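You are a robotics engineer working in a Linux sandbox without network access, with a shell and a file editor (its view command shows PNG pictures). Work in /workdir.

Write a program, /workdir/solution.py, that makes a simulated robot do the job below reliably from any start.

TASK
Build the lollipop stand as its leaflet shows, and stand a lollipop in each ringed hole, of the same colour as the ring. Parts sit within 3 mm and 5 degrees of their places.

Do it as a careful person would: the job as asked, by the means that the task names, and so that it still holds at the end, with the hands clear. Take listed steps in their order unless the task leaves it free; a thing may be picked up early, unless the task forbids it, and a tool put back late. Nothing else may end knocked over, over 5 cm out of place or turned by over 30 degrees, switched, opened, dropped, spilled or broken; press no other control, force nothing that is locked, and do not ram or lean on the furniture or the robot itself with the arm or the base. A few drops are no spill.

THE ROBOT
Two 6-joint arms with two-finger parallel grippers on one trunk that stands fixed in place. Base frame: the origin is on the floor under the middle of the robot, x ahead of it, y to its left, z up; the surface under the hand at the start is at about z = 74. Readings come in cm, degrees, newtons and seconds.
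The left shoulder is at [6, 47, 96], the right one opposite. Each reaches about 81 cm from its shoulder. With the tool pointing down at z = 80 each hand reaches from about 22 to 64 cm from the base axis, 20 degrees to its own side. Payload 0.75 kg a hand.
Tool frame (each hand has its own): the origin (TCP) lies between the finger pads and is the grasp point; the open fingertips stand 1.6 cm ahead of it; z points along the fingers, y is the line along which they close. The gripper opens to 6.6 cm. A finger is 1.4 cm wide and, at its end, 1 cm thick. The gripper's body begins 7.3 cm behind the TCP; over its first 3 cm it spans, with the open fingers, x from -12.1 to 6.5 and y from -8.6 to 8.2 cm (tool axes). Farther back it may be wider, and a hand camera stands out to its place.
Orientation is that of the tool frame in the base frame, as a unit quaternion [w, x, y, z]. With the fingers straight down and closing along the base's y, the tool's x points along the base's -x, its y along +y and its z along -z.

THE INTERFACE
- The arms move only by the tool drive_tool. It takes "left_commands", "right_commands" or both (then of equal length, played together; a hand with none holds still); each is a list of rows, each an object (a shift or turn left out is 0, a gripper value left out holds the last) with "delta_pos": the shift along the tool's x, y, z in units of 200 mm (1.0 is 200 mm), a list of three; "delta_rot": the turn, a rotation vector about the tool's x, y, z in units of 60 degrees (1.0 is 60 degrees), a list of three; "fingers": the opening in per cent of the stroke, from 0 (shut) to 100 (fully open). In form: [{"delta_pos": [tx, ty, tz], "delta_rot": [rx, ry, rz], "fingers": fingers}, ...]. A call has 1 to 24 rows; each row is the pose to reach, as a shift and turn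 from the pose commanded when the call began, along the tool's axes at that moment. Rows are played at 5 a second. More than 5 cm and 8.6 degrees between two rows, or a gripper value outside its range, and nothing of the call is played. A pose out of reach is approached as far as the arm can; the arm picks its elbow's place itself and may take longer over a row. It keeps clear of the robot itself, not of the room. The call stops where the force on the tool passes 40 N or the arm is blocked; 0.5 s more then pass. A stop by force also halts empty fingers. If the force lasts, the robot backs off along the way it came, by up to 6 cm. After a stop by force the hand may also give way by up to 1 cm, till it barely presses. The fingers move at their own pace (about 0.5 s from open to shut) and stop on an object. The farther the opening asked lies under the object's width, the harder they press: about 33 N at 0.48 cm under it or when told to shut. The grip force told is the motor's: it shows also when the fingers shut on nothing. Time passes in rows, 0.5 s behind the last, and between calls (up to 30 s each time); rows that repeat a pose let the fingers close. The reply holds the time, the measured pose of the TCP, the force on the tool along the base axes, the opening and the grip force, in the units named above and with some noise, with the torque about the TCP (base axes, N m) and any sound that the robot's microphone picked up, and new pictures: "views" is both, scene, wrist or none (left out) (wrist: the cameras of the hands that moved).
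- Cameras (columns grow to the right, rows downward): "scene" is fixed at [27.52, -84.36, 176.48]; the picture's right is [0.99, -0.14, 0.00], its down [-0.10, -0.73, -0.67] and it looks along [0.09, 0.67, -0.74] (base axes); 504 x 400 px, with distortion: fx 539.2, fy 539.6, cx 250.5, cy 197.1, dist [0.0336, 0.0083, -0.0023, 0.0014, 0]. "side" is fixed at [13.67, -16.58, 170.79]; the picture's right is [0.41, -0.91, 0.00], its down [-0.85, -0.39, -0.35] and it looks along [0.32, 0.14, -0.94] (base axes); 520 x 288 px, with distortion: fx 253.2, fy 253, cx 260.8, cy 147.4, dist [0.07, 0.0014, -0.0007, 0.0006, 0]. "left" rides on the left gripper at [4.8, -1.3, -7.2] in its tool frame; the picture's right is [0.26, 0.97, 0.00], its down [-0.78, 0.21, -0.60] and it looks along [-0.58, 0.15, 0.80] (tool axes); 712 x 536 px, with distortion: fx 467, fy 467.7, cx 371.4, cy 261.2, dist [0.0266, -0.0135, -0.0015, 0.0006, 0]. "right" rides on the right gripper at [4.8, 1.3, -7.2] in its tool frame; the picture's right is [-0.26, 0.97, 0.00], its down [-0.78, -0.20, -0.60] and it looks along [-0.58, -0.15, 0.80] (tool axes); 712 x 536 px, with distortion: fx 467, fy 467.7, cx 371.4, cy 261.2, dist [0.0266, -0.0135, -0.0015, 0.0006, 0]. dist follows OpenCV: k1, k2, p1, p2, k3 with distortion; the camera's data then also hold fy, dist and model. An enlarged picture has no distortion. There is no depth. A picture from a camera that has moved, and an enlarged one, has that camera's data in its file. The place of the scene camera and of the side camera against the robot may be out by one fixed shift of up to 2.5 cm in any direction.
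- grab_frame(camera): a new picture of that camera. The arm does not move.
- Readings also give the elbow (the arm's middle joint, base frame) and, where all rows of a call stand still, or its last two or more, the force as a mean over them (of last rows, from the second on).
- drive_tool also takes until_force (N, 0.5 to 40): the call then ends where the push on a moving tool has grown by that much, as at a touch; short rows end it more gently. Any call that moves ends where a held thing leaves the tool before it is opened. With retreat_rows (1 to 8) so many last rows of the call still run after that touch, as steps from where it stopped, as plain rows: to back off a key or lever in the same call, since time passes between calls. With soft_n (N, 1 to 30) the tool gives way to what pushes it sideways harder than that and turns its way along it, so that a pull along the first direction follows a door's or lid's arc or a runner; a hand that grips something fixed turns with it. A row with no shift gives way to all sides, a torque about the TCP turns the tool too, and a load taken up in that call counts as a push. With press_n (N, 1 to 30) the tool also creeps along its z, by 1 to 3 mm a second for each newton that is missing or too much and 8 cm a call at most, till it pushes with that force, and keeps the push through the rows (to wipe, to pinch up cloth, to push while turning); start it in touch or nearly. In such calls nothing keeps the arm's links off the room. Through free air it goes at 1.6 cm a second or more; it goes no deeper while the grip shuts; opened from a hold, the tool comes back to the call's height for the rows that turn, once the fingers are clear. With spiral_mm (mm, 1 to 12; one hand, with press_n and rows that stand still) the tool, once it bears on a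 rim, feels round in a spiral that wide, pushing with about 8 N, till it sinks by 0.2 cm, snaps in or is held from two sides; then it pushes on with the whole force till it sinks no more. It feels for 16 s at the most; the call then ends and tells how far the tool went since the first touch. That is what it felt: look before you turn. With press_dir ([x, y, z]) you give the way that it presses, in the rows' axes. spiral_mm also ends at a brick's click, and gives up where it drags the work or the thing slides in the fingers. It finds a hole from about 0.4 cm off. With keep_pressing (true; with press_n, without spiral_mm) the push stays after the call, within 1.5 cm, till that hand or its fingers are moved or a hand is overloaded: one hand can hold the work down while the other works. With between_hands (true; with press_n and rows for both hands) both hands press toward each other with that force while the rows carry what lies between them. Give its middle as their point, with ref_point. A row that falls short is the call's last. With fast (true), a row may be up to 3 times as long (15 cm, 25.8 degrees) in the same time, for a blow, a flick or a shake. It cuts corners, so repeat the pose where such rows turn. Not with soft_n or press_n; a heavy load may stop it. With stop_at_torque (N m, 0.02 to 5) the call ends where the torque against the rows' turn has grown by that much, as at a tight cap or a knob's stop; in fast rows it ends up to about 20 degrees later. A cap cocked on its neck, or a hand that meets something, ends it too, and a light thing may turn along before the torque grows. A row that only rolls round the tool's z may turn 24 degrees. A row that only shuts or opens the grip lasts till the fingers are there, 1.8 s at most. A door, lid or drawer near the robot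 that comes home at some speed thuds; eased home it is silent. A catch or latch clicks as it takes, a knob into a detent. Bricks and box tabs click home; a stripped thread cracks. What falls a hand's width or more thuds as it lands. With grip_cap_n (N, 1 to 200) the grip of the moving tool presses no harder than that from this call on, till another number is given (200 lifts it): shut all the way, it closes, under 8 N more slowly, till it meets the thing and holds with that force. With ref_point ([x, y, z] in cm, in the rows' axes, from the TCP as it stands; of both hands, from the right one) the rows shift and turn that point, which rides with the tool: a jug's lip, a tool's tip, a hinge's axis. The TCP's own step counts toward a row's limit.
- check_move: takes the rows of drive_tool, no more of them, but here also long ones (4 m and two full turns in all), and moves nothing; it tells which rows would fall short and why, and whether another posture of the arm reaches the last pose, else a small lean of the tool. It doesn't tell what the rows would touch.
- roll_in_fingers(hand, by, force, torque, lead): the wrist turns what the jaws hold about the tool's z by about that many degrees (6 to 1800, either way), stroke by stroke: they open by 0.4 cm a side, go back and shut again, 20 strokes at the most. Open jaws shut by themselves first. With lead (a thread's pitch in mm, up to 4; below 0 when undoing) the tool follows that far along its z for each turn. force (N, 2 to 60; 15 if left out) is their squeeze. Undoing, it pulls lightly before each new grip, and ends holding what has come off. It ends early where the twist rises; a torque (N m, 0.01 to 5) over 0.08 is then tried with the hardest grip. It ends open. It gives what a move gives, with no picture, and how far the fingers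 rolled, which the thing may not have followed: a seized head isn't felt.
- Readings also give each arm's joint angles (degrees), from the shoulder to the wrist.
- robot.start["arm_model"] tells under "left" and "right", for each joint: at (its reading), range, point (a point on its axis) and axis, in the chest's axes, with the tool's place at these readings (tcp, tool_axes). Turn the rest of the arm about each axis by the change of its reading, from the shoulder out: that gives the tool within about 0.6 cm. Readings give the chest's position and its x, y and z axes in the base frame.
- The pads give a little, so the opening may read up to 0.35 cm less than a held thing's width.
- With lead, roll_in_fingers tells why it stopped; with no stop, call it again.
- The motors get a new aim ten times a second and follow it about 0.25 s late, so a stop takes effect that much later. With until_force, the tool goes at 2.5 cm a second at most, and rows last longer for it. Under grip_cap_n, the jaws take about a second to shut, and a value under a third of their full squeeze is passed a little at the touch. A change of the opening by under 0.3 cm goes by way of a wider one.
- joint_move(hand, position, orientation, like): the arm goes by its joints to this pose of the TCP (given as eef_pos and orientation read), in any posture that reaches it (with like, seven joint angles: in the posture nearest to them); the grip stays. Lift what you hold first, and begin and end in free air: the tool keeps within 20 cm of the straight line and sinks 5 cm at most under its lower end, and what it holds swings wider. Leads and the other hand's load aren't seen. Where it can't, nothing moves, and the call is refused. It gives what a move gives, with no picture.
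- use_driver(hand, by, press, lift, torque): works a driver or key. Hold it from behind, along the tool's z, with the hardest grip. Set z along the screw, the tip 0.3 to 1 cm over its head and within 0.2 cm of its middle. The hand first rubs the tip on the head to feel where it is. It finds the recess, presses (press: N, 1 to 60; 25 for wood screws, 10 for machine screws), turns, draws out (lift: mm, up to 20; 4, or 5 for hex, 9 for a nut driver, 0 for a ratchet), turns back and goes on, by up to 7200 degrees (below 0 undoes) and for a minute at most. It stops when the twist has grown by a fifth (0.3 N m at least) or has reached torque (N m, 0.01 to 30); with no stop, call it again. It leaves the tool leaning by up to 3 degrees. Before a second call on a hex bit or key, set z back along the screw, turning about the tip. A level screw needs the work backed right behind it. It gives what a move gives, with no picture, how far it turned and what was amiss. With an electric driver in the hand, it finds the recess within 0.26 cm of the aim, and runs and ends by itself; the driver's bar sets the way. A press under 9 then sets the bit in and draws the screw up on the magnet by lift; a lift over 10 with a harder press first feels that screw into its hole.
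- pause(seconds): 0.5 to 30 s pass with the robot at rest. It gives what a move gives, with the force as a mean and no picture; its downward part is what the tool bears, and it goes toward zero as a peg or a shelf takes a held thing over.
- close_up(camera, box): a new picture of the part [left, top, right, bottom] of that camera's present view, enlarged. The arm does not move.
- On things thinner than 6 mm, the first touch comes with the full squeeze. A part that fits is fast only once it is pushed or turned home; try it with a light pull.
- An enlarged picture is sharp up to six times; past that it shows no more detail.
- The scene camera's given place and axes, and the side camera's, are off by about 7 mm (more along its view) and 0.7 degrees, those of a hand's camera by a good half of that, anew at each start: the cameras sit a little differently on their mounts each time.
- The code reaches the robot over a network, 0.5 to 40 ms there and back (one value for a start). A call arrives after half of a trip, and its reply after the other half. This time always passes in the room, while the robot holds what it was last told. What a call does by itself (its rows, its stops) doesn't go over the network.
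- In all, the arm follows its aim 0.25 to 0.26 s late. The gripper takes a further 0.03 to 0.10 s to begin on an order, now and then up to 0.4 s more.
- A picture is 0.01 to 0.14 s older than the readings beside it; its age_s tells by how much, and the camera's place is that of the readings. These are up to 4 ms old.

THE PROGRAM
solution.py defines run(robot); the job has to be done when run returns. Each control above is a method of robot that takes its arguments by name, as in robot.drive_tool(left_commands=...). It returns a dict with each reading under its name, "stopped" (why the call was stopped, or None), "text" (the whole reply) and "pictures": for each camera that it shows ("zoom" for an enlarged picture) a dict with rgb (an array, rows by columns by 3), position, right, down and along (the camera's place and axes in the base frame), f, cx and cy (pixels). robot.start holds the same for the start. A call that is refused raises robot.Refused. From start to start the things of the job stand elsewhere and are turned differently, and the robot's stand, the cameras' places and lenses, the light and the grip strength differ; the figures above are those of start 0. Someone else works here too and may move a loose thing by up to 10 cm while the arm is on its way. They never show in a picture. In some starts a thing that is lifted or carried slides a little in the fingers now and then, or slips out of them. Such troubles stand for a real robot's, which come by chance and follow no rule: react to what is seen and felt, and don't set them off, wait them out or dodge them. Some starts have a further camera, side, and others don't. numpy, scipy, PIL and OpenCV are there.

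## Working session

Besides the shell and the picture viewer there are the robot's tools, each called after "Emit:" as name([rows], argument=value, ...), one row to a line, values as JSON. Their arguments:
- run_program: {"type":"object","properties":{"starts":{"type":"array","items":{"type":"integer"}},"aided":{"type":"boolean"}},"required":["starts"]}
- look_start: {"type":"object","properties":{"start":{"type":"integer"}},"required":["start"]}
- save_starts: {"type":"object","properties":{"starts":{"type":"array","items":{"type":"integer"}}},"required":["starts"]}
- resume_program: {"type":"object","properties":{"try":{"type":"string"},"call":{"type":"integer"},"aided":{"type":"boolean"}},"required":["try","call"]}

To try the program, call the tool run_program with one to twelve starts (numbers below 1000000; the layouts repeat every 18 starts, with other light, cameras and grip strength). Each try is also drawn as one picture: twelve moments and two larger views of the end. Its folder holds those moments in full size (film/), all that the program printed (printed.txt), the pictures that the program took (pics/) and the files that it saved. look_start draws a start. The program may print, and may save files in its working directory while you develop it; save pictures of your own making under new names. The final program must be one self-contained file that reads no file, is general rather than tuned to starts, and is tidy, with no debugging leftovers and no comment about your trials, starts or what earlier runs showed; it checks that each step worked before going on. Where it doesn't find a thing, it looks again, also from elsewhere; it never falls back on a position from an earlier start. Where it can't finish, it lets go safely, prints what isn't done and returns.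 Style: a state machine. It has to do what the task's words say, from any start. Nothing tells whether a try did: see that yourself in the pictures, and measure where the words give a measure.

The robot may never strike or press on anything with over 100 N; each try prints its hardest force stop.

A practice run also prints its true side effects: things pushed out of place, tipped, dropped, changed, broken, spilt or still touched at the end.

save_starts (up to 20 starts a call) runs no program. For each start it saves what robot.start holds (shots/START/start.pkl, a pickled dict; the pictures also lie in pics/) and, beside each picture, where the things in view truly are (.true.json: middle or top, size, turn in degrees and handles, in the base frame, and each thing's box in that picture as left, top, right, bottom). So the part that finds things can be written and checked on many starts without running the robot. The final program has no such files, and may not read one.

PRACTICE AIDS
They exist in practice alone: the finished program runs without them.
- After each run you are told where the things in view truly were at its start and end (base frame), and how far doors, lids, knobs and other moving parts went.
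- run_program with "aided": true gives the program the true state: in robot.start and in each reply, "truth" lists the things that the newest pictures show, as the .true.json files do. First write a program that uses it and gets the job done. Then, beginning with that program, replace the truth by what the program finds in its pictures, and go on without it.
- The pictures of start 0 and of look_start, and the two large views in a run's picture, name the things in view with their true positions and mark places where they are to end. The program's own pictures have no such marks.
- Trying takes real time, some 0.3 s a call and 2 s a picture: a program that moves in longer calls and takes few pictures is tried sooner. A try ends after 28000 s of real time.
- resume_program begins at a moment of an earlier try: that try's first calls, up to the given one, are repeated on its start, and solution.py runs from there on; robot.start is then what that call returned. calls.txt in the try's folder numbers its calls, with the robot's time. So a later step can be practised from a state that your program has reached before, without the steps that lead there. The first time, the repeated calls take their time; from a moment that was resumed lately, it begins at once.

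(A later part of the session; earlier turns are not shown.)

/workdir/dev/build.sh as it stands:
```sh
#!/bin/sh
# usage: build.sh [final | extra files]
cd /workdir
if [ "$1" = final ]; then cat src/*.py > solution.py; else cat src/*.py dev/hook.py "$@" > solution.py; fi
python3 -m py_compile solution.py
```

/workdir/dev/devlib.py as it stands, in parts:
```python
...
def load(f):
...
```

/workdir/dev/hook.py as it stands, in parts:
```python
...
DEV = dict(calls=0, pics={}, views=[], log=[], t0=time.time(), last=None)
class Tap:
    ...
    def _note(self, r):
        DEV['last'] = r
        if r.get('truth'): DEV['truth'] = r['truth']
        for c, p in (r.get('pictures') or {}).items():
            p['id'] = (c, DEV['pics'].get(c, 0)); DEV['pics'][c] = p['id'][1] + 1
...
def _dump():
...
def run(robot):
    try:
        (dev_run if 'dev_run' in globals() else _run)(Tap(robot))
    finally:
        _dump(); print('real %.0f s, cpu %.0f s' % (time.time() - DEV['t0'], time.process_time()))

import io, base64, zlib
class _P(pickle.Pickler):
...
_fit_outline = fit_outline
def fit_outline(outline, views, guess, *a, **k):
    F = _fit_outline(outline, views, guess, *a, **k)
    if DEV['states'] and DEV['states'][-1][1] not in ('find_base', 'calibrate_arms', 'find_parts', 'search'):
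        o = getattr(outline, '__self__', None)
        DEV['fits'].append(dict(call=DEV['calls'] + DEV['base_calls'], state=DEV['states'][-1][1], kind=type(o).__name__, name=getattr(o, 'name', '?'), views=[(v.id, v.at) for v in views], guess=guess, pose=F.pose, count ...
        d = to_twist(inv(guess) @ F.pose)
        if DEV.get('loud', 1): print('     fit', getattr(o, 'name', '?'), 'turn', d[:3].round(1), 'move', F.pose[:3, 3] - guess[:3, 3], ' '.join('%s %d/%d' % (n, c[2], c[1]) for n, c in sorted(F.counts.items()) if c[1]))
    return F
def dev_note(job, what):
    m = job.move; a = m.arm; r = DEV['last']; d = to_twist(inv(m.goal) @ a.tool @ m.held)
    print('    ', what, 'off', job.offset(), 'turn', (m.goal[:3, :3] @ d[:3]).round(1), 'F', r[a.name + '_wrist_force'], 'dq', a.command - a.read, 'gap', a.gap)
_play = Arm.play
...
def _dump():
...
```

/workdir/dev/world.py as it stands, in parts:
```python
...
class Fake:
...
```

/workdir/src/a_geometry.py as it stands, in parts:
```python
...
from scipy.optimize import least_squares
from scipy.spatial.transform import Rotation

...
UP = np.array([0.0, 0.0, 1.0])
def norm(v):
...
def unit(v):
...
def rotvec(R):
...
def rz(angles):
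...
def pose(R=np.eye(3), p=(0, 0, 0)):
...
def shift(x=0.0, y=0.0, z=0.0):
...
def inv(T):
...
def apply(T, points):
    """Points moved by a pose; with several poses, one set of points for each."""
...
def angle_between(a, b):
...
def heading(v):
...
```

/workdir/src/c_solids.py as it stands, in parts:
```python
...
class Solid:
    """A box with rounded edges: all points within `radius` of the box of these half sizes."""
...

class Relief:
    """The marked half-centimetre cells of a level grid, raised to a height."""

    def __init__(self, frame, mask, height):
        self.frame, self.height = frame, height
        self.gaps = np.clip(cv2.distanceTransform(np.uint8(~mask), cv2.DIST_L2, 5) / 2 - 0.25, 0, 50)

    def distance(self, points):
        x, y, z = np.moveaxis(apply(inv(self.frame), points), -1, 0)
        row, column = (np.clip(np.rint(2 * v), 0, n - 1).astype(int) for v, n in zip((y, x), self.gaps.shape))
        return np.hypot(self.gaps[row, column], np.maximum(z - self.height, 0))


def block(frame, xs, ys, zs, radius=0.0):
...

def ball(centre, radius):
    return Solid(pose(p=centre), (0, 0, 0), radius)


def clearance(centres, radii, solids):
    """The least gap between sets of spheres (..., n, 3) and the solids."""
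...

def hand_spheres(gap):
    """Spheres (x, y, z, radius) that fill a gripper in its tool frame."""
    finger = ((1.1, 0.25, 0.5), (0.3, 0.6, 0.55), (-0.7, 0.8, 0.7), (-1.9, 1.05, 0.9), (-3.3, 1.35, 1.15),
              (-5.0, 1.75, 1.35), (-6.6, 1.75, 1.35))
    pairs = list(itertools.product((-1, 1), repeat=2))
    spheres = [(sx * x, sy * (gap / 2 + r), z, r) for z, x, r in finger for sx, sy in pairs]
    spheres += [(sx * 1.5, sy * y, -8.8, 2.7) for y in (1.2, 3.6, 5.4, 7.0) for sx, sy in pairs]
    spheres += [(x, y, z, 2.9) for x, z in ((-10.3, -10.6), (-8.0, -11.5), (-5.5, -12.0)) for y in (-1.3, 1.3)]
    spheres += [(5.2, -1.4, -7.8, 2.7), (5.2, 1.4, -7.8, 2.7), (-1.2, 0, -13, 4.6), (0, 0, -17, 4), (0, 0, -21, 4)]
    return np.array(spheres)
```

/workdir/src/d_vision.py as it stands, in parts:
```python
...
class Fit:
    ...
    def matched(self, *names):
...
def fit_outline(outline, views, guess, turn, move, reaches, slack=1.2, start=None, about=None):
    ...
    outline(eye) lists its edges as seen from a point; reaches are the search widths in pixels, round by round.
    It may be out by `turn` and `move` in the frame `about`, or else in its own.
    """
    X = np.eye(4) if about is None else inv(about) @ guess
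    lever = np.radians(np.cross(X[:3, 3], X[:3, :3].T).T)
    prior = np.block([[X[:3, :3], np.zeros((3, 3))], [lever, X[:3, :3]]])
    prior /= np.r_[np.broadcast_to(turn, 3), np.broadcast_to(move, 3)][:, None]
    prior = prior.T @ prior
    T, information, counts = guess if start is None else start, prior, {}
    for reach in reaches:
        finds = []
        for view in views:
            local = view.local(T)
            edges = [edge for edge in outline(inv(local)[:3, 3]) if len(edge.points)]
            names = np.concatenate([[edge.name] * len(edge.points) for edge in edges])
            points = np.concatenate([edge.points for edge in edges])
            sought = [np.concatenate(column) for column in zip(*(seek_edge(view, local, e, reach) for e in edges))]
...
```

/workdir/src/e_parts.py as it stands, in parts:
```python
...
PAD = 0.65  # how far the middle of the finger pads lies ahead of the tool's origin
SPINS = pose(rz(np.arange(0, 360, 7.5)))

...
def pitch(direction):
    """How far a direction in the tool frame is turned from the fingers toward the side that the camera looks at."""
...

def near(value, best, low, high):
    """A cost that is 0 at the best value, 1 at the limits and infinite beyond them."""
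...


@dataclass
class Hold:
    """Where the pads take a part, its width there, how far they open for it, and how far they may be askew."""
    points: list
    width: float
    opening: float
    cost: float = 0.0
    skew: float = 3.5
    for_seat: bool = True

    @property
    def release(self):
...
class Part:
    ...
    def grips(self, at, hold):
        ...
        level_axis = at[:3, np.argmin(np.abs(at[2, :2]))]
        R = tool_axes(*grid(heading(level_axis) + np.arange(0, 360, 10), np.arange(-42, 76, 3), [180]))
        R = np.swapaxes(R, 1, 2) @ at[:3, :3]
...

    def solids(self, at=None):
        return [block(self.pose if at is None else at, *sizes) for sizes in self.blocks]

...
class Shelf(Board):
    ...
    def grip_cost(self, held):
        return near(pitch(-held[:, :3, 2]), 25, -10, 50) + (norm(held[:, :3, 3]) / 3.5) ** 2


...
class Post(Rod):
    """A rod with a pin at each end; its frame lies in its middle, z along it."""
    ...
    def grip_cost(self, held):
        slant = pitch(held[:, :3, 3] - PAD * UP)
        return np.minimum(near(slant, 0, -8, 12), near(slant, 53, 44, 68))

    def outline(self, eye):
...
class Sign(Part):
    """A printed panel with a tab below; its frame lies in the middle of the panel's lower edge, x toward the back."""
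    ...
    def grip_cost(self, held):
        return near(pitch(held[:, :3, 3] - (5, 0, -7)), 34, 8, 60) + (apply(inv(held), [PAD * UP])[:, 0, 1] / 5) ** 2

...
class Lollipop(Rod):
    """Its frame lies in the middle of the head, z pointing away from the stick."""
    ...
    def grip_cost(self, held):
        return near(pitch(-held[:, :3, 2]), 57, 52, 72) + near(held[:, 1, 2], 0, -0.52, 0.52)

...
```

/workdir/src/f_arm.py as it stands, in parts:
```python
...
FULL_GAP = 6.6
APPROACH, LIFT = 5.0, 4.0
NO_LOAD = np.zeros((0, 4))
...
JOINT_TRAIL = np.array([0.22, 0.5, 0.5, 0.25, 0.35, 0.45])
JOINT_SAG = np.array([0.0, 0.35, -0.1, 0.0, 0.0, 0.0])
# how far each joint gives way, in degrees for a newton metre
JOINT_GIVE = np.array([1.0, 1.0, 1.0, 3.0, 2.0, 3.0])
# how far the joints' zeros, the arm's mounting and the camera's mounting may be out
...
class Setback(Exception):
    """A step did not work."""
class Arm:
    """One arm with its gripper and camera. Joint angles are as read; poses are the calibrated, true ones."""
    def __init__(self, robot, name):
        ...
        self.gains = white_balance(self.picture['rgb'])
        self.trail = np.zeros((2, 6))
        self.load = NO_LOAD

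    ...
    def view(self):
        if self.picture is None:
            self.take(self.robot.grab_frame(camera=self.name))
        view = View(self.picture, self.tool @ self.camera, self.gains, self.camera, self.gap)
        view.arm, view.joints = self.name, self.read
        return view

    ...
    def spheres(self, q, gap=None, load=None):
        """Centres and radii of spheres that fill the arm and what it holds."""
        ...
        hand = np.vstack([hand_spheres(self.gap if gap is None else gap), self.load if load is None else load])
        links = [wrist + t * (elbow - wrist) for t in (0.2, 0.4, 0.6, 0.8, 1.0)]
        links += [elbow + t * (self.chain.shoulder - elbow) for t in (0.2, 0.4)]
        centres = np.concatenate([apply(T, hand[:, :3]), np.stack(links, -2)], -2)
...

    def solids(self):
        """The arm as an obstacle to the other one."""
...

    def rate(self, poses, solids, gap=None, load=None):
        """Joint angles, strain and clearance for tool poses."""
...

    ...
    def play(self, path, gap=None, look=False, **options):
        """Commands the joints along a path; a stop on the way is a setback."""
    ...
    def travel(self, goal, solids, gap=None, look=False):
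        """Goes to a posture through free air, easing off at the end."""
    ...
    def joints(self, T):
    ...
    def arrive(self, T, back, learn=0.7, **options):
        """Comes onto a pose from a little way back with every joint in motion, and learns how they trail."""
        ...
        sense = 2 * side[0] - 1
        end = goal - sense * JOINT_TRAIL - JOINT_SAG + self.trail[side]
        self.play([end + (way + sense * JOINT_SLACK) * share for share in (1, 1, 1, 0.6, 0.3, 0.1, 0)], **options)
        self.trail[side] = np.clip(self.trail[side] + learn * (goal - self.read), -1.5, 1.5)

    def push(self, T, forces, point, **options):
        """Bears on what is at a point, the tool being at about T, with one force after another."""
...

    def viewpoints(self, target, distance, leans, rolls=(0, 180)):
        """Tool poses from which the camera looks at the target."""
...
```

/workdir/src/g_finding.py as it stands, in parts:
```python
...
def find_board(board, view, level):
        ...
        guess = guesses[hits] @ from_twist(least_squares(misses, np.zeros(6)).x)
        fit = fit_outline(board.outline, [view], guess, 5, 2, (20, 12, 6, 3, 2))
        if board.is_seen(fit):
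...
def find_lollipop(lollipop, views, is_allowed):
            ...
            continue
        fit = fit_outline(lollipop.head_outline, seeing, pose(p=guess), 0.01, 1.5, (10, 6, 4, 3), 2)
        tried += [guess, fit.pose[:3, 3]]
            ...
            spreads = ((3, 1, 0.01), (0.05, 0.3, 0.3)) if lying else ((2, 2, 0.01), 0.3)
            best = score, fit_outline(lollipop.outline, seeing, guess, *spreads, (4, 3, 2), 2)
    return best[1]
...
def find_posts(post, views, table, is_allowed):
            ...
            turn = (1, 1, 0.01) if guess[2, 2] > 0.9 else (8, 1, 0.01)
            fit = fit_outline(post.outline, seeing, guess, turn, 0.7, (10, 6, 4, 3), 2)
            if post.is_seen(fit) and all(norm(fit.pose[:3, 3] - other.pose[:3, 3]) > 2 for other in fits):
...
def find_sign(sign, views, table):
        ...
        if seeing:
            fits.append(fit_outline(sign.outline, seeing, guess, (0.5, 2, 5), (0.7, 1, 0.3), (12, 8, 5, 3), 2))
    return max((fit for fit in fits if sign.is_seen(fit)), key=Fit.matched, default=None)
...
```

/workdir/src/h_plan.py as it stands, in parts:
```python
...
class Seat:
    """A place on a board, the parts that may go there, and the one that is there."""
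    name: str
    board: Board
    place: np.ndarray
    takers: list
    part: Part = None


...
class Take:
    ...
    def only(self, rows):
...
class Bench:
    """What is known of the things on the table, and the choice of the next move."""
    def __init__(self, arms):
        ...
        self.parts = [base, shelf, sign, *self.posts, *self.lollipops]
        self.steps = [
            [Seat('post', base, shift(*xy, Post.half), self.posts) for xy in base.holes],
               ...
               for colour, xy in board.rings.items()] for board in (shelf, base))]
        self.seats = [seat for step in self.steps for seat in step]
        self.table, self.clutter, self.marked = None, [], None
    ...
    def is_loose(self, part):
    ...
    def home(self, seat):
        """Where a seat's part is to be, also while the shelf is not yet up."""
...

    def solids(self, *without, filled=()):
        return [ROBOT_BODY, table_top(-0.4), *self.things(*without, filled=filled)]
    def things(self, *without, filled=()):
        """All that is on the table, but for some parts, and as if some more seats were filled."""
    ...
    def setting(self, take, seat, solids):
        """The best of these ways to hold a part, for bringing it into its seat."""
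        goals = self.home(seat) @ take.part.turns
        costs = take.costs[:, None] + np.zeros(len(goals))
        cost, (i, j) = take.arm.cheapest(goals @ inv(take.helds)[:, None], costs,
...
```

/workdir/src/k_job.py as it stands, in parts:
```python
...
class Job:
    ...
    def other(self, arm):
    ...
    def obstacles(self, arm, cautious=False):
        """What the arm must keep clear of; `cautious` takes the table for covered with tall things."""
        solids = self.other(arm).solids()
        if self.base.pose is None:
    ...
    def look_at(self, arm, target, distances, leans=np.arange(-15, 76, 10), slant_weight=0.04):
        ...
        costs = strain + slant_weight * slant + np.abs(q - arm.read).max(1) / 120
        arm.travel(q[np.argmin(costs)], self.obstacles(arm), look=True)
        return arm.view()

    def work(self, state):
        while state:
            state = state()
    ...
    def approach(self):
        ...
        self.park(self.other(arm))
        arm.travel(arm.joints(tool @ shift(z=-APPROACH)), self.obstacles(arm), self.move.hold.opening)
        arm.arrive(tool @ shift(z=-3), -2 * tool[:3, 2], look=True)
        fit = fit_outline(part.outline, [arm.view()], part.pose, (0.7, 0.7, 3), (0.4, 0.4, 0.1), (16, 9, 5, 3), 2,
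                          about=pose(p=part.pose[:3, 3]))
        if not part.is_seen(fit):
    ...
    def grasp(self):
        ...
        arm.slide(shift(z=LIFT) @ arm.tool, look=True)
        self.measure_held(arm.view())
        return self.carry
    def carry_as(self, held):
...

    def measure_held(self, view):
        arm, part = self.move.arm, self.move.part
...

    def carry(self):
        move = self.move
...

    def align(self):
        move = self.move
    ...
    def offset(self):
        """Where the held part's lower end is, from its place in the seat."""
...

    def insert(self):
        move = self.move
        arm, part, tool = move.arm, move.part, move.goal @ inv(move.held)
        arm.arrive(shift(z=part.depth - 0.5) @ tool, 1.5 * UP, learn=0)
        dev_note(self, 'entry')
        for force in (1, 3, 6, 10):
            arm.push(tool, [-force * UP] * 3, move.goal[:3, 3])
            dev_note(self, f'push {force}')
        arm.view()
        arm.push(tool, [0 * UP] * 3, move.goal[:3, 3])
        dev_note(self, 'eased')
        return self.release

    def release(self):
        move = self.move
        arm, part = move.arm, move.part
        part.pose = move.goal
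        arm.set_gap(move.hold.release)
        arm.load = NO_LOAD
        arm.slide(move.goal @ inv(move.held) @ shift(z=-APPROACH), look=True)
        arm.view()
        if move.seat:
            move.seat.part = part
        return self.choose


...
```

View /workdir/v/m.png

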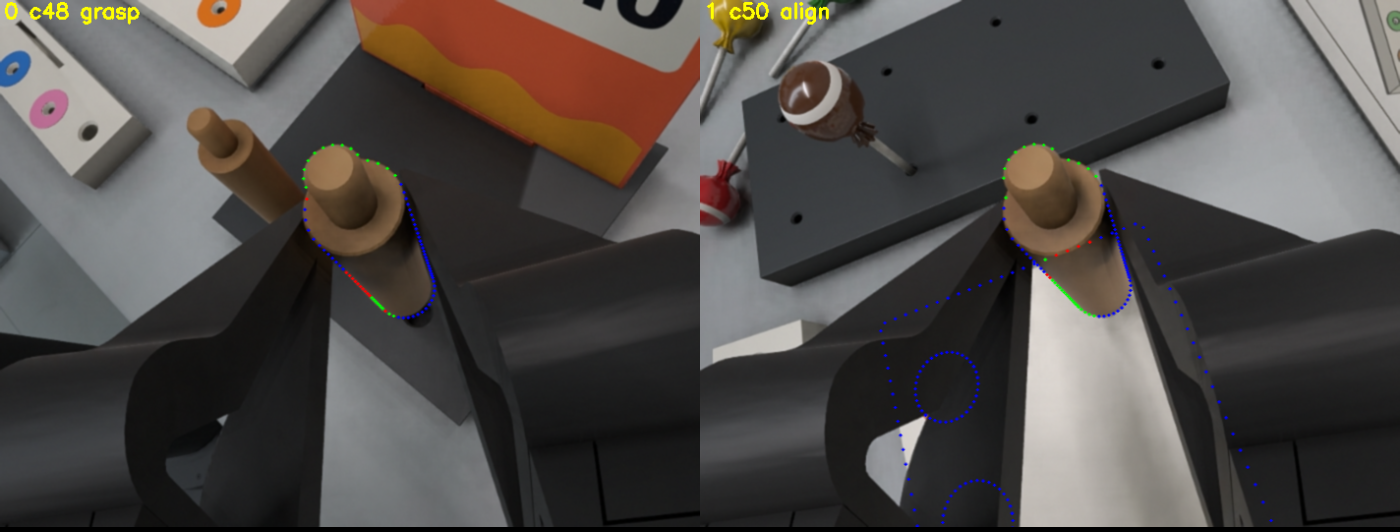

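```bash
cd /workdir && python3 - <<'E'
import re
p='src/d_vision.py'; s=open(p).read()
a=s.index('def fit_outline'); b=s.index('    T, information, counts = guess')
s=s[:a]+'''def doubt(turn, move, about=np.eye(4)):
    """The covariance of a pose that may be out by `turn` and `move` in a frame that is given relative to it."""
    R, p = about[:3, :3], about[:3, 3]
    spreads = np.block([[R, np.zeros((3, 3))], [np.radians(np.cross(p, R.T).T), R]])
    spreads = spreads * np.r_[np.broadcast_to(turn, 3), np.broadcast_to(move, 3)]
    return spreads @ spreads.T


def fit_outline(outline, views, guess, covariance, reaches, slack=2.0, start=None):
    """Moves a thing from a guessed pose, as far as its covariance allows, onto its edges in the views.

    outline(eye) lists its edges as seen from a point; reaches are the search widths in pixels, round by round.
    """
    prior = np.linalg.inv(covariance)
'''+s[b:]
open(p,'w').write(s)

p='src/g_finding.py'; s=open(p).read()
s=s.replace("guess, 5, 2, (20, 12, 6, 3, 2))","guess, doubt(5, 2), (20, 12, 6, 3, 2), 1.2)")
s=s.replace("pose(p=guess), 0.01, 1.5, (10, 6, 4, 3), 2)","pose(p=guess), doubt(0.01, 1.5), (10, 6, 4, 3))")
s=s.replace("guess, *spreads, (4, 3, 2), 2)","guess, doubt(*spreads), (4, 3, 2))")
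s=s.replace("guess, turn, 0.7, (10, 6, 4, 3), 2)","guess, doubt(turn, 0.7), (10, 6, 4, 3))")
s=s.replace("guess, (0.5, 2, 5), (0.7, 1, 0.3), (12, 8, 5, 3), 2)","guess, doubt((0.5, 2, 5), (0.7, 1, 0.3)), (12, 8, 5, 3))")
open(p,'w').write(s)

p='src/c_solids.py'; s=open(p).read()
s=s.replace('''def ball(centre, radius):
    return Solid(pose(p=centre), (0, 0, 0), radius)


''','')
s=s.replace('''class Relief:''','''@dataclass
class Cloud:
    """A solid made of spheres."""
    centres: np.ndarray
    radii: np.ndarray

    def distance(self, points):
        return np.min(cdist(points, self.centres) - self.radii, 1)


class Relief:''')
s=s.replace('''def hand_spheres''','''def is_in_sight(eyes, points, solids):
    """For each eye and point, whether the line of sight is free of the solids."""
    ways = unit(eyes[:, None] - points)[:, :, None]
    samples = points[:, None] + ways * np.geomspace(0.7, 18, 16)[:, None]
    return clearance(samples, 0, solids) > 0.05


def hand_spheres''')
open(p,'w').write(s)
p='src/a_geometry.py'; s=open(p).read()
s=s.replace("from scipy.spatial.transform","from scipy.spatial.distance import cdist\nfrom scipy.spatial.transform")
open(p,'w').write(s)

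p='src/f_arm.py'; s=open(p).read()
a=s.index('    def solids(self):'); b=s.index('    def rate(self')
s=s[:a]+'''    def solid(self, q=None):
        """The arm as an obstacle to the other one."""
        return Cloud(*self.spheres(self.read if q is None else q))

'''+s[b:]
s=s.replace("for t in (0.2, 0.4, 0.6, 0.8, 1.0)]","for t in (0.15, 0.3, 0.45, 0.6, 0.8, 1.0)]").replace("for t in (0.2, 0.4)]","for t in (0.2, 0.4, 0.6)]")
open(p,'w').write(s)

p='src/e_parts.py'; s=open(p).read()
s=s.replace("np.arange(0, 360, 7.5)","np.arange(0, 360, 10)").replace("np.arange(-42, 76, 3)","np.arange(-72, 73, 4)")
s=s.replace("return near(pitch(-held[:, :3, 2]), 25, -10, 50) + (norm(held[:, :3, 3]) / 3.5) ** 2","return (norm(held[:, :3, 3] - PAD * UP) / 3.5) ** 2 + (pitch(-held[:, :3, 2]) / 50) ** 2")
s=s.replace('''        slant = pitch(held[:, :3, 3] - PAD * UP)
        return np.minimum(near(slant, 0, -8, 12), near(slant, 53, 44, 68))
''','''        return ((pitch(held[:, :3, 3] - PAD * UP) - 20) / 70) ** 2
''')
s=s.replace("return near(pitch(held[:, :3, 3] - (5, 0, -7)), 34, 8, 60) + (apply(inv(held), [PAD * UP])[:, 0, 1] / 5) ** 2","return ((pitch(-held[:, :3, 2]) - 20) / 70) ** 2 + (apply(inv(held), [PAD * UP])[:, 0, 1] / 4) ** 2")
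s=s.replace("return near(pitch(-held[:, :3, 2]), 57, 52, 72) + near(held[:, 1, 2], 0, -0.52, 0.52)","return ((pitch(-held[:, :3, 2]) - 57) / 120) ** 2 + (held[:, 1, 2] / 0.6) ** 2")
a=s.index('def near(value'); b=s.index('@dataclass\nclass Hold'); s=s[:a]+s[b:]
s=s.replace('''    def solids(self, at=None):''','''    def mouths(self):
        """The points, in its frame, at which it enters its seat."""
        return np.zeros((1, 3))

    def solids(self, at=None):''')
open(p,'w').write(s)

p='src/h_plan.py'; s=open(p).read()
s=s.replace('''        goals = self.home(seat) @ take.part.turns
''','''        order = np.argsort(take.costs)
        kinds = np.round(np.column_stack([12 * take.helds[order, :3, 2], take.helds[order, :3, 3]]))
        if isinstance(take.part, Rod):
            take = take.only(order[np.unique(kinds, axis=0, return_index=True)[1]])
        goals = self.home(seat) @ take.part.turns
''')
s=s.replace('''    place: np.ndarray
    takers: list
''','''    place: np.ndarray
    mouths: list
    takers: list
''').replace('"""A place on a board, the parts that may go there, and the one that is there."""','"""A place on a board, the points where the part goes in, the parts that may go there, and the one that is there."""')
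a=s.index("        self.steps = ["); b=s.index("        self.seats = ")
s=s[:a]+'''        pins = [(*xy, 2 * Post.half + Post.pin) for xy in base.holes]
        slot = [(shelf.slot[0], y, 0) for y in (-Sign.half_tab, Sign.half_tab)]
        self.steps = [
            [Seat('post', base, shift(*xy, Post.half), [(*xy, 0)], self.posts) for xy in base.holes],
            [Seat('shelf', base, shift(base.holes[0][0], 0, 2 * Post.half + shelf.size[2]), pins, [shelf])],
            [Seat('sign', shelf, shift(*shelf.slot), slot, [sign])],
            *([Seat(lollipops[colour].name, board, shift(*xy, Lollipop.length - Lollipop.depth), [(*xy, 0)],
                    [lollipops[colour]]) for colour, xy in board.rings.items()] for board in (shelf, base))]
'''+s[b:]
s=s.replace('''    def solids(self, *without''','''    def move_stand(self, board, seen):
        """Shifts the base and all that is built on it over the table, so that a board comes to where it was seen."""
        turn = rz(heading(seen[:3, 0]) - heading(board.pose[:3, 0]))
        change = pose(turn, (seen[:3, 3] - turn @ board.pose[:3, 3]) * [1, 1, 0])
        for part in self.parts:
            if not self.is_loose(part):
                part.pose = change @ part.pose
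        return change

    def solids(self, *without''')
open(p,'w').write(s)
p='src/e_parts.py'; s=open(p).read()
a=s.index('    def mouths(self)'); b=s.index('    def solids(self, at=None)'); s=s[:a]+s[b:]
open(p,'w').write(s)

p='src/k_job.py'; s=open(p).read()
s=s.replace("solids = self.other(arm).solids()","solids = [self.other(arm).solid()]")
s=s.replace('''[arm.view()], part.pose, (0.7, 0.7, 3), (0.4, 0.4, 0.1), (16, 9, 5, 3), 2,
                          about=pose(p=part.pose[:3, 3]))''','''[arm.view()], part.pose,
                          doubt((0.7, 0.7, 3), (0.4, 0.4, 0.1), pose(part.pose[:3, :3].T)), (16, 9, 5, 3))''')
a=s.index('    def measure_held'); b=s.index('    def carry(self)')
s=s[:a]+'''    def measure_held(self, views, turn, move):
        arm, part, held = self.move.arm, self.move.part, self.move.held
        fit = fit_outline(part.outline, views, arm.tool @ held, doubt(turn, move, inv(held) @ shift(z=PAD)),
                          (16, 10, 6, 4, 3))
        if fit.matched() < 10:
            raise Setback(f'the {part.name} is not in the hand')
        self.carry_as(inv(arm.tool) @ fit.pose)

'''+s[b:]
s=s.replace("self.measure_held(arm.view())","self.measure_held([arm.view()], (2, 4, 2), (0.3, 0.1, 0.3))")
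a=s.index('    def align(self)'); b=s.index('    def insert(self)')
s=s[:a]+'''    def lookouts(self):
        """Two postures from which the free hand's camera sees the seat and the held part from different sides."""
        move = self.move
        arm, watcher, board = move.arm, self.other(move.arm), move.seat.board
        mouths = apply(board.pose, move.seat.mouths)
        target = mouths.mean(0) + UP
        poses = np.concatenate([watcher.viewpoints(target, d, np.arange(-30, 91, 10), range(-135, 181, 45))
                                for d in (21, 27, 34)])
        eyes = (poses @ watcher.camera)[:, :3, 3]
        slant = angle_between(eyes - target, UP)
        poses, eyes, slant = (values[(slant > 25) & (slant < 72)] for values in (poses, eyes, slant))
        tool = move.goal @ inv(move.held)
        sweep = [arm.solid(arm.joints(T)) for T in (tool, tool @ shift(z=-APPROACH))]
        q, strain, room = watcher.rate(poses, self.obstacles(watcher) + sweep)
        good = room > 2
        q, eyes, costs = q[good], eyes[good], strain[good] + ((slant[good] - 52) / 25) ** 2
        if not len(q):
            raise Setback(f'the {watcher.name} camera has no view of the seat')
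        blockers = [Cloud(*arm.spheres(arm.read, load=NO_LOAD)), *self.bench.things(board)]
        rim = apply(board.pose, np.vstack([edge.points[::12] for edge in board.edges]))
        outline = apply(arm.tool, arm.load[:, :3])
        outline = outline[norm(outline - arm.tool[:3, 3]) > 2.5]
        for points, weight in ((mouths + 0.5 * UP, 2), (rim, 3), (outline, 3)):
            costs += weight * (1 - is_in_sight(eyes, points, blockers).mean(1))
        costs += (norm(eyes - target) / 30) ** 2
        apart = angle_between((eyes - target)[:, None], eyes - target)
        pairs = costs[:, None] + costs + (np.maximum(45 - apart, 0) / 15) ** 2 + cdist(q, q, 'chebyshev') / 200
        return list(q[list(np.unravel_index(np.argmin(pairs), pairs.shape))])

    def watch(self, count):
        """Views from the lookouts, each set right by the board; the first also tells where the stand is now."""
        move = self.move
        watcher, board, views = self.other(move.arm), move.seat.board, []
        for q in sorted(self.postures, key=lambda q: np.abs(q - watcher.read).max())[:count]:
            if np.abs(q - watcher.read).max() > 4:
                watcher.travel(q, self.obstacles(watcher), FULL_GAP, look=True)
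            view = watcher.view()
            fit = fit_outline(board.outline, [view], board.pose, doubt((0.4, 0.4, 1), (0.4, 0.4, 0.2)),
                              (14, 8, 4, 3), 1.2)
            if fit.matched() < 40:
                raise Setback(f'the {board.name} is not where it was')
            if not views:
                move.goal = self.bench.move_stand(board, fit.pose) @ move.goal
            view.at = board.pose @ inv(fit.pose) @ view.at
            views.append(view)
        return views

    def align(self):
        move = self.move
        arm, part = move.arm, move.part
        arm.arrive(shift(z=part.depth + 1.0) @ move.goal @ inv(move.held), 1.5 * UP, look=True)
        self.measure_held([arm.view()], (1, 4, 1), (0.3, 0.05, 0.3))
        self.postures = self.lookouts()
        self.measure_held(self.watch(2), 2, 0.3)
        for attempt in range(5):
            arm.arrive(shift(z=part.depth + 0.6) @ move.goal @ inv(move.held), 1.5 * UP)
            dev_note(self, 'hover')
            if norm(self.offsets()[:, :2]).max() < 0.12:
                break
        return self.insert

    def offsets(self):
        """How far the held part is from home, at each point where it goes into its seat."""
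        move = self.move
        mouths = apply(move.seat.board.pose, move.seat.mouths)
        return apply(move.arm.tool @ move.held @ inv(move.goal), mouths) - mouths

'''+s[b:]
s=s.replace('''        arm.view()
        arm.push(tool, [0 * UP] * 3, move.goal[:3, 3])
        dev_note(self, 'eased')
''','''        arm.push(tool, [0 * UP] * 3, move.goal[:3, 3])
        dev_note(self, 'eased')
        self.measure_held(self.watch(1), 2, 0.3)
        dev_note(self, 'seen')
''').replace('''look=True)
        arm.view()
        if move.seat:
''',''')
        if move.seat:
            fit_outline(part.outline, self.watch(1), move.goal, doubt(3, 0.3), (10, 6, 4, 3))
''').replace("shift(z=-APPROACH), )","shift(z=-APPROACH))")
open(p,'w').write(s)
p='src/f_arm.py'; s=open(p).read()
s=s.replace('''        view.arm, view.joints = self.name, self.read
''','''        view.arm, view.joints, self.picture = self.name, self.read, None
''')
open(p,'w').write(s)
p='dev/hook.py'; s=open(p).read()
s=s.replace("job.offset(),","job.offsets().ravel(),")
s=s.replace("        _dump(); print(","        _dump(); print(").replace('''    try:
        (dev_run if 'dev_run' in globals() else _run)(Tap(robot))
''','''    try:
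        (dev_run if 'dev_run' in globals() else _run)(Tap(robot))
    except Exception:
        print('EXCEPTION', ''.join(traceback.format_exc().splitlines(True)[-5:]))
''')
open(p,'w').write(s)
E
cat > dev/fix1.py <<'E'

def dev_fix(job):
    new = Bench(job.arms)
    for a, b in zip(job.bench.seats, new.seats): a.mouths = b.mouths
DEV['stop'] = lambda job, name: name == 'choose' and job.bench.seats[4].part
E
python3 dev/resume.py 012_start8:45:grasp dev/fix1.py
```

```text
resumes at 012_start8 (45, 'grasp')
```

Emit:
resume_program(try="runs/012_start8", call=45)

```text
start 8: the program ran to its end; ended at 171 s after 16 calls; force stops 0; side effects: lo post1 is still touched; lo brown is still touched; picture: runs/014_start8/film.png
truly, at the start (base frame, cm): stand post middle [36.4, -28.6, 79.5], turned -89.0 degrees; stand post middle [36.6, -35.6, 79.5], turned -89.0 degrees; stand shelf middle [33.6, -5.4, 74.9], turned -93.0 degrees; lollipop sign middle [45.7, -31.9, 80.7], turned -89.0 degrees; purple lollipop middle [55.1, -27.9, 74.9], turned -127.0 degrees; blue lollipop middle [62.8, 19.3, 74.9], turned 166.0 degrees; pink lollipop middle [58.3, 1.0, 74.9], turned -14.0 degrees; red lollipop middle [33.0, 16.2, 74.9], turned -28.0 degrees; yellow lollipop middle [32.7, 24.1, 74.9], turned 141.0 degrees; green lollipop middle [39.2, 23.8, 74.9], turned 121.0 degrees; orange lollipop middle [56.0, 26.2, 74.9], turned -5.0 degrees; brown lollipop middle [43.4, 9.7, 78.8], turned -129.0 degrees; stand base middle [46.8, -8.5, 75.3], turned -90.0 degrees; parts holder middle [41.0, -32.0, 75.0], turned -89.0 degrees; lollipop holder middle [46.8, 13.0, 75.0], turned -90.0 degrees; green toffee middle [38.5, -47.5, 75.2], turned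 -89.0 degrees
truly, at the end (base frame, cm): stand post middle [36.5, -28.4, 79.5], turned -89.0 degrees; stand post middle [50.3, -0.2, 80.5], turned -56.0 degrees; stand shelf middle [33.6, -5.4, 74.9], turned -93.0 degrees; lollipop sign middle [45.8, -31.8, 80.7], turned -89.0 degrees; purple lollipop middle [55.1, -27.9, 74.9], turned -127.0 degrees; blue lollipop middle [62.8, 19.3, 74.9], turned 166.0 degrees; pink lollipop middle [64.8, -35.4, 74.9], turned -96.0 degrees; red lollipop middle [32.9, 16.2, 74.9], turned -26.0 degrees; yellow lollipop middle [32.7, 24.1, 74.9], turned 141.0 degrees; green lollipop middle [39.2, 23.8, 74.9], turned 121.0 degrees; orange lollipop middle [56.0, 26.2, 74.9], turned -5.0 degrees; brown lollipop middle [42.5, 9.5, 78.8], turned -114.0 degrees; stand base middle [46.8, -8.5, 75.3], turned -90.0 degrees; lollipop holder middle [46.1, 12.7, 75.0], turned -91.0 degrees; lollipop leaflet middle [73.2, -8.5, 87.3], turned -90.0 degrees; parts holder middle [41.0, -31.9, 75.0], turned -89.0 degrees
[45 135s] grasp 
     fit post turn [0.1 0.3 0. ] move [-0.05 -0.03  0.1 ] body 9/16 pin 8/8 shoulder 8/9
[48 139s] carry 
[49 144s] align 
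     fit post turn [ 0.1 -0.   0. ] move [0.   0.   0.01] body 15/16 pin 8/8 shoulder 9/9
     fit base turn [ 0.  -0.1 -0. ] move [-0.03  0.    0.03] green 36/36 orange 36/36 red 36/36 rim 97/116 yellow 36/36
     fit base turn [ 0.   0.1 -0. ] move [0.03 0.06 0.07] red 24/24 rim 41/66
     fit post turn [-0.1  0.5  0. ] move [-0.02 -0.21 -0.22] body 78/93 pin 44/46 shoulder 30/34
     hover off [ 0.12 -0.07  2.  ] turn [-0.2 -0.4 -0. ] F [0.6, 0.4, 1.6] dq [-0.42  0.15  0.59  0.36 -0.08 -0.16] gap 1.82
     hover off [-0.11  0.05  1.99] turn [-0.1  0.2 -0. ] F [-1.0, -0.9, 0.8] dq [-0.5   0.07  0.62  0.39 -0.18 -0.46] gap 1.82
[54 163s] insert 
     entry off [ 0.11 -0.02  1.2 ] turn [-0.   0.1 -0. ] F [-4.0, -2.4, 1.6] dq [-0.37  0.15  0.11  1.   -0.43 -1.21] gap 1.82
     push 1 off [0.27 0.25 1.11] turn [ 0.8  0.  -0.5] F [-4.1, -3.4, 10.2] dq [-0.31  1.04  0.95 -0.34 -0.62 -0.99] gap 1.82
     push 3 off [ 0.12 -0.12 -0.19] turn [-0.4  0.2 -0.5] F [-0.8, -0.5, 11.9] dq [-0.35  1.36  1.47 -0.51 -0.19 -0.63] gap 1.82
     push 6 off [ 0.06 -0.23 -0.53] turn [-0.5  0.2 -0.2] F [2.4, 1.9, 21.3] dq [-0.27  3.    2.45 -1.66 -0.46  0.08] gap 1.82
     push 10 off [-0.28 -1.21 -2.66] turn [-2.5  1.1 -0.5] F [6.1, 6.8, 29.3] dq [-0.05  4.21  3.18 -1.91 -0.02  0.03] gap 1.82
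     eased off [-0.23 -1.11 -2.34] turn [-1.9  1.4 -0.3] F [0.8, -1.3, -3.5] dq [ 0.12 -2.08 -0.28  0.7  -0.12 -0.04] gap 1.81
EXCEPTION     ~~~~~~~~~^^^^^^^^^^^^^^^^^^^^^^^^^^^^^^^^^^^^^^^^^
  File "solution.py", line 764, in take
    w, x, y, z = reply[self.name + '_orientation']
                 ~~~~~^^^^^^^^^^^^^^^^^^^^^^^^^^^^
KeyError: 'left_orientation'

real 106 s, cpu 5 s
```

```bash
cd /workdir/dev && cat > t26.py <<'E'
from world import *
X=[];Y=[]
for run in sys.argv[1:]:
    n=int(run.split('start')[1])%18; R=Fake(n); arms={h:Arm(R,h) for h in('left','right')}
    for k,name,kw,r in pickle.load(open('/workdir/runs/'+run+'/log.pkl','rb')):
        if name=='grab_frame': print(r)
        if 'cmd' not in r: continue
        h,qc,q=r['cmd']; a=arms[h]; T=a.nominal.tool(q)
        Tj=a.nominal.tool(q+np.eye(6)*1e-3); J=np.c_[(Tj[:,:3,3]-T[:3,3])/100,np.radians(rotvec(Tj[:,:3,:3]@T[:3,:3].T))]/np.radians(1e-3)
        X.append(qc-q); Y.append(J@np.r_[r[h+'_wrist_force'],r[h+'_torque']]); print(k,h[0],X[-1],Y[-1],r[h+'_wrist_force'],r[h+'_torque'])
E
python3 t26.py 014_start8
```

```text
1 r [-0.35  0.04 -0.26 -0.79 -0.57 -0.23] [-0.04 -0.31  0.53 -0.14  0.09  0.02] [-2.0, -0.9, 2.2] [-0.05, 0.07, 0.0]
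2 r [-0.33 -0.02 -0.05 -0.66 -0.63 -0.24] [-0.03 -0.12  0.57 -0.12  0.06  0.02] [-1.9, -0.7, 1.3] [0.01, 0.0, -0.03]
3 r [-0.14 -0.55  0.33 -0.38 -0.67 -0.01] [-0.19  0.3  -0.29  0.1  -0.23 -0.02] [1.5, -0.1, -1.6] [0.01, -0.03, 0.01]
4 r [-0.16  0.22  0.59  0.3  -0.25 -0.61] [-0.36 -0.31 -0.26  0.04 -0.11  0.02] [0.7, -0.1, 0.5] [-0.04, 0.04, 0.01]
5 r [-0.39  0.24  0.61  0.65 -0.26 -0.49] [-0.52 -0.85 -0.62  0.13 -0.14  0.02] [1.0, -0.2, 1.3] [-0.02, 0.05, 0.03]
6 l [-0.11  0.37 -0.58 -0.05 -0.19 -0.08] [-0.31  0.31  1.39  0.09  1.06  0.07] [-4.5, 3.3, 0.4] [0.03, -0.03, -0.06]
7 l [-0.37 -0.53  1.1  -0.37 -0.19  0.67] [ 0.86 -1.51 -2.07 -0.31 -0.47  0.04] [4.1, -2.0, 2.1] [0.12, 0.05, -0.09]
8 r [-0.42  0.15  0.59  0.36 -0.08 -0.16] [-0.06 -1.06 -0.76  0.17 -0.03 -0.  ] [0.6, 0.4, 1.6] [-0.02, 0.03, 0.04]
9 r [-0.5   0.07  0.62  0.39 -0.18 -0.46] [ 0.09 -0.28  0.14 -0.01  0.21  0.03] [-1.0, -0.9, 0.8] [-0.04, 0.06, 0.02]
10 r [-0.37  0.15  0.11  1.   -0.43 -1.21] [ 0.87 -0.32  0.81 -0.14  0.77  0.03] [-4.0, -2.4, 1.6] [-0.08, 0.09, 0.05]
11 r [-0.31  1.04  0.95 -0.34 -0.62 -0.99] [ 0.46 -5.6  -2.08  0.67  0.99  0.15] [-4.1, -3.4, 10.2] [-0.1, 0.22, 0.03]
12 r [-0.35  1.36  1.47 -0.51 -0.19 -0.63] [ 0.22 -7.43 -4.09  1.13  0.56  0.04] [-0.8, -0.5, 11.9] [0.11, 0.08, 0.07]
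13 r [-0.27  3.    2.45 -1.66 -0.46  0.08] [ -0.22 -13.98  -8.68   2.13   0.25  -0.06] [2.4, 1.9, 21.3] [0.02, -0.04, 0.06]
14 r [-0.05  4.21  3.18 -1.91 -0.02  0.03] [  0.33 -18.83 -12.07   2.26  -0.18  -0.17] [6.1, 6.8, 29.3] [-1.48, 0.14, 0.15]
15 r [ 0.12 -2.08 -0.28  0.7  -0.12 -0.04] [-0.94  2.31  1.38 -0.46 -0.35 -0.  ] [0.8, -1.3, -3.5] [-0.14, 0.02, 0.0]
{'stopped': None, 'taken': ''}
```

```bash
cd /workdir && python3 - <<'E'
p='src/f_arm.py'; s=open(p).read()
s=s.replace("np.array([1.0, 1.0, 1.0, 3.0, 2.0, 3.0])","np.array([1.0, 0.25, 0.25, 1.0, 1.2, 2.0])")
s=s.replace('''            self.take(self.robot.grab_frame(camera=self.name))
''','''            self.picture = self.robot.grab_frame(camera=self.name)['pictures'][self.name]
''')
s=s.replace('''        end = goal - sense * JOINT_TRAIL - JOINT_SAG + self.trail[side]
        self.play([end + (way''','''        self.lead = self.trail[side] - sense * JOINT_TRAIL - JOINT_SAG
        self.play([goal + self.lead + (way''')
s=s.replace('''        self.trail = np.zeros((2, 6))
''','''        self.trail, self.lead = np.zeros((2, 6)), np.zeros(6)
''')
a=s.index('    def push(self'); b=s.index('    def viewpoints')
s=s[:a]+'''    def bear(self, T, forces, point):
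        """Goes on from an arrival to a pose, and there bears on a point with one force after another."""
        goal = self.joints(T)
        moved = apply(self.chain.tool(goal + 0.01 * np.eye(6)) @ inv(T), [point])[:, 0] - point
        torques = np.asarray(forces, float) @ moved.T / math.radians(0.01) / 100
        self.play(goal + self.lead + JOINT_GIVE * torques)

'''+s[b:]
open(p,'w').write(s)
p='src/k_job.py'; s=open(p).read()
a=s.index('    def insert(self)'); b=s.index('    def release(self)')
s=s[:a]+'''    def insert(self):
        move = self.move
        arm, part, tool = move.arm, move.part, move.goal @ inv(move.held)
        mouth = apply(move.seat.board.pose, move.seat.mouths).mean(0)
        arm.arrive(shift(z=part.depth - 0.5) @ tool, 1.5 * UP, learn=0)
        dev_note(self, 'entry')
        arm.bear(shift(z=part.depth / 3) @ tool, [0 * UP] * 2, mouth)
        dev_note(self, 'half')
        for force, sideways in ((1, 0), (2, 1.5), (5, 2)):
            circle = rz(np.arange(0, 720, 60))[:, :, 0] * sideways if sideways else np.zeros((0, 3))
            arm.bear(tool, np.vstack([circle, np.zeros((2, 3))]) - force * UP, mouth)
            dev_note(self, f'push {force}')
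            if self.offsets()[:, 2].max() < 0.1:
                break
        self.measure_held(self.watch(1), 2, 0.3)
        dev_note(self, 'seen')
        return self.release

'''+s[b:]
open(p,'w').write(s)
E
cat > dev/fix1.py <<'E'

def dev_fix(job):
    new = Bench(job.arms)
    for a, b in zip(job.bench.seats, new.seats): a.mouths = b.mouths
    print([p.name for p in job.bench.parts if p.pose is None])
    job.bench.lollipops[-1].pose = job.base.pose @ shift(-3.4, 18.2, 5.3)
DEV['stop'] = lambda job, name: name == 'choose' and job.bench.seats[5].part
E
python3 dev/resume.py 012_start8:45:grasp dev/fix1.py
```

```text
resumes at 012_start8 (45, 'grasp')
```

Emit:
resume_program(try="runs/012_start8", call=45)

```text
start 8: the program ran to its end; ended at 162 s after 12 calls; force stops 0; side effects: lo post1 is still touched; picture: runs/015_start8/film.png
truly, at the start (base frame, cm): stand post middle [36.4, -28.6, 79.5], turned -89.0 degrees; stand post middle [36.6, -35.6, 79.5], turned -89.0 degrees; stand shelf middle [33.6, -5.4, 74.9], turned -93.0 degrees; lollipop sign middle [45.7, -31.9, 80.7], turned -89.0 degrees; purple lollipop middle [55.1, -27.9, 74.9], turned -127.0 degrees; blue lollipop middle [62.8, 19.3, 74.9], turned 166.0 degrees; pink lollipop middle [58.3, 1.0, 74.9], turned -14.0 degrees; red lollipop middle [33.0, 16.2, 74.9], turned -28.0 degrees; yellow lollipop middle [32.7, 24.1, 74.9], turned 141.0 degrees; green lollipop middle [39.2, 23.8, 74.9], turned 121.0 degrees; orange lollipop middle [56.0, 26.2, 74.9], turned -5.0 degrees; brown lollipop middle [43.4, 9.7, 78.8], turned -129.0 degrees; stand base middle [46.8, -8.5, 75.3], turned -90.0 degrees; parts holder middle [41.0, -32.0, 75.0], turned -89.0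 degrees; lollipop holder middle [46.8, 13.0, 75.0], turned -90.0 degrees; green toffee middle [38.5, -47.5, 75.2], turned -89.0 degrees
truly, at the end (base frame, cm): stand post middle [36.6, -28.4, 79.5], turned -89.0 degrees; stand post middle [50.4, 0.2, 80.2], turned -57.0 degrees; stand shelf middle [33.6, -5.4, 74.9], turned -93.0 degrees; lollipop sign middle [45.9, -31.8, 80.7], turned -89.0 degrees; purple lollipop middle [55.1, -27.9, 74.9], turned -127.0 degrees; blue lollipop middle [62.8, 19.3, 74.9], turned 166.0 degrees; pink lollipop middle [64.8, -35.4, 74.9], turned -96.0 degrees; red lollipop middle [33.0, 16.2, 74.9], turned -28.0 degrees; yellow lollipop middle [32.7, 24.1, 74.9], turned 141.0 degrees; green lollipop middle [39.2, 23.8, 74.9], turned 121.0 degrees; orange lollipop middle [56.0, 26.2, 74.9], turned -5.0 degrees; brown lollipop middle [43.4, 9.7, 78.8], turned -129.0 degrees; stand base middle [46.8, -8.5, 75.3], turned -90.0 degrees; lollipop holder middle [46.8, 13.0, 75.0], turned -90.0 degrees; lollipop leaflet middle [73.2, -8.5, 87.3], turned -90.0 degrees; parts holder middle [41.1, -31.8, 75.0], turned -89.0 degrees
['brown lollipop']
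[45 135s] grasp 
     fit post turn [0.  0.4 0. ] move [-0.01  0.02  0.08] body 8/16 pin 10/10 shoulder 7/9
[48 139s] carry 
[49 144s] align 
     fit post turn [0.2 0.  0. ] move [-0.    0.    0.02] body 14/16 pin 8/8 shoulder 9/9
     fit base turn [-0.2 -0.1  0.1] move [-0.05 -0.1   0.02] green 36/36 orange 22/36 red 36/36 rim 92/110 yellow 36/36
     fit base turn [-0.1 -0.1 -0.1] move [0.1  0.12 0.06] red 36/36 rim 56/83 yellow 11/14
     fit post turn [-0.5  0.4  0. ] move [-0.01 -0.24 -0.14] body 78/96 pin 56/68 shoulder 32/40
     hover off [0.11 0.02 2.11] turn [ 0.  -0.4 -0.2] F [-0.6, -0.9, 1.2] dq [-0.44  0.2   0.52  0.21 -0.08 -0.19] gap 1.82
[53 158s] insert 
     entry off [ 0.06 -0.09  1.14] turn [-0.2  0.2 -0.1] F [-3.5, -2.4, 1.6] dq [-0.35  0.34  0.06  1.05 -0.29 -1.23] gap 1.82
     half off [ 0.12 -0.03  0.72] turn [ 0.   0.2 -0.2] F [-2.3, -2.0, -0.1] dq [-0.32  0.3   0.18  0.83 -0.37 -1.1 ] gap 1.82
     push 1 off [ 0.15 -0.02  0.03] turn [ 0.1  0.  -0. ] F [-1.5, -1.2, 1.1] dq [-0.29  0.21  0.3   0.34 -0.38 -0.47] gap 1.81
     fit base turn [-0.  -0.1 -0.1] move [0.21 0.09 0.28] red 36/36 rim 48/84 yellow 8/12
     fit post turn [-0.6  0.9  0. ] move [0.24 0.06 0.07] body 39/48 pin 18/32 shoulder 19/20
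EXCEPTION     ~~~~~~~~^^^^^^^^^^^^^^
  File "solution.py", line 1818, in dev_note
    print('    ', what, 'off', job.offsets().ravel(), 'turn', (m.goal[:3, :3] @ d[:3]).round(1), 'F', r[a.name + '_wrist_force'], 'dq', a.command - a.read, 'gap', a.gap)
                                                                                                      ~^^^^^^^^^^^^^^^^^^^^^^^^^
KeyError: 'right_wrist_force'

real 73 s, cpu 4 s
```

```bash
cd /workdir && sed -i "s/        DEV\['last'\] = r$/        if 'clock' in r: DEV['last'] = r/" dev/hook.py; cd dev; rm -f ../v/m.png; python3 fv.py 3 600 015_start8:2,3,5
```

```text
(no output)
```

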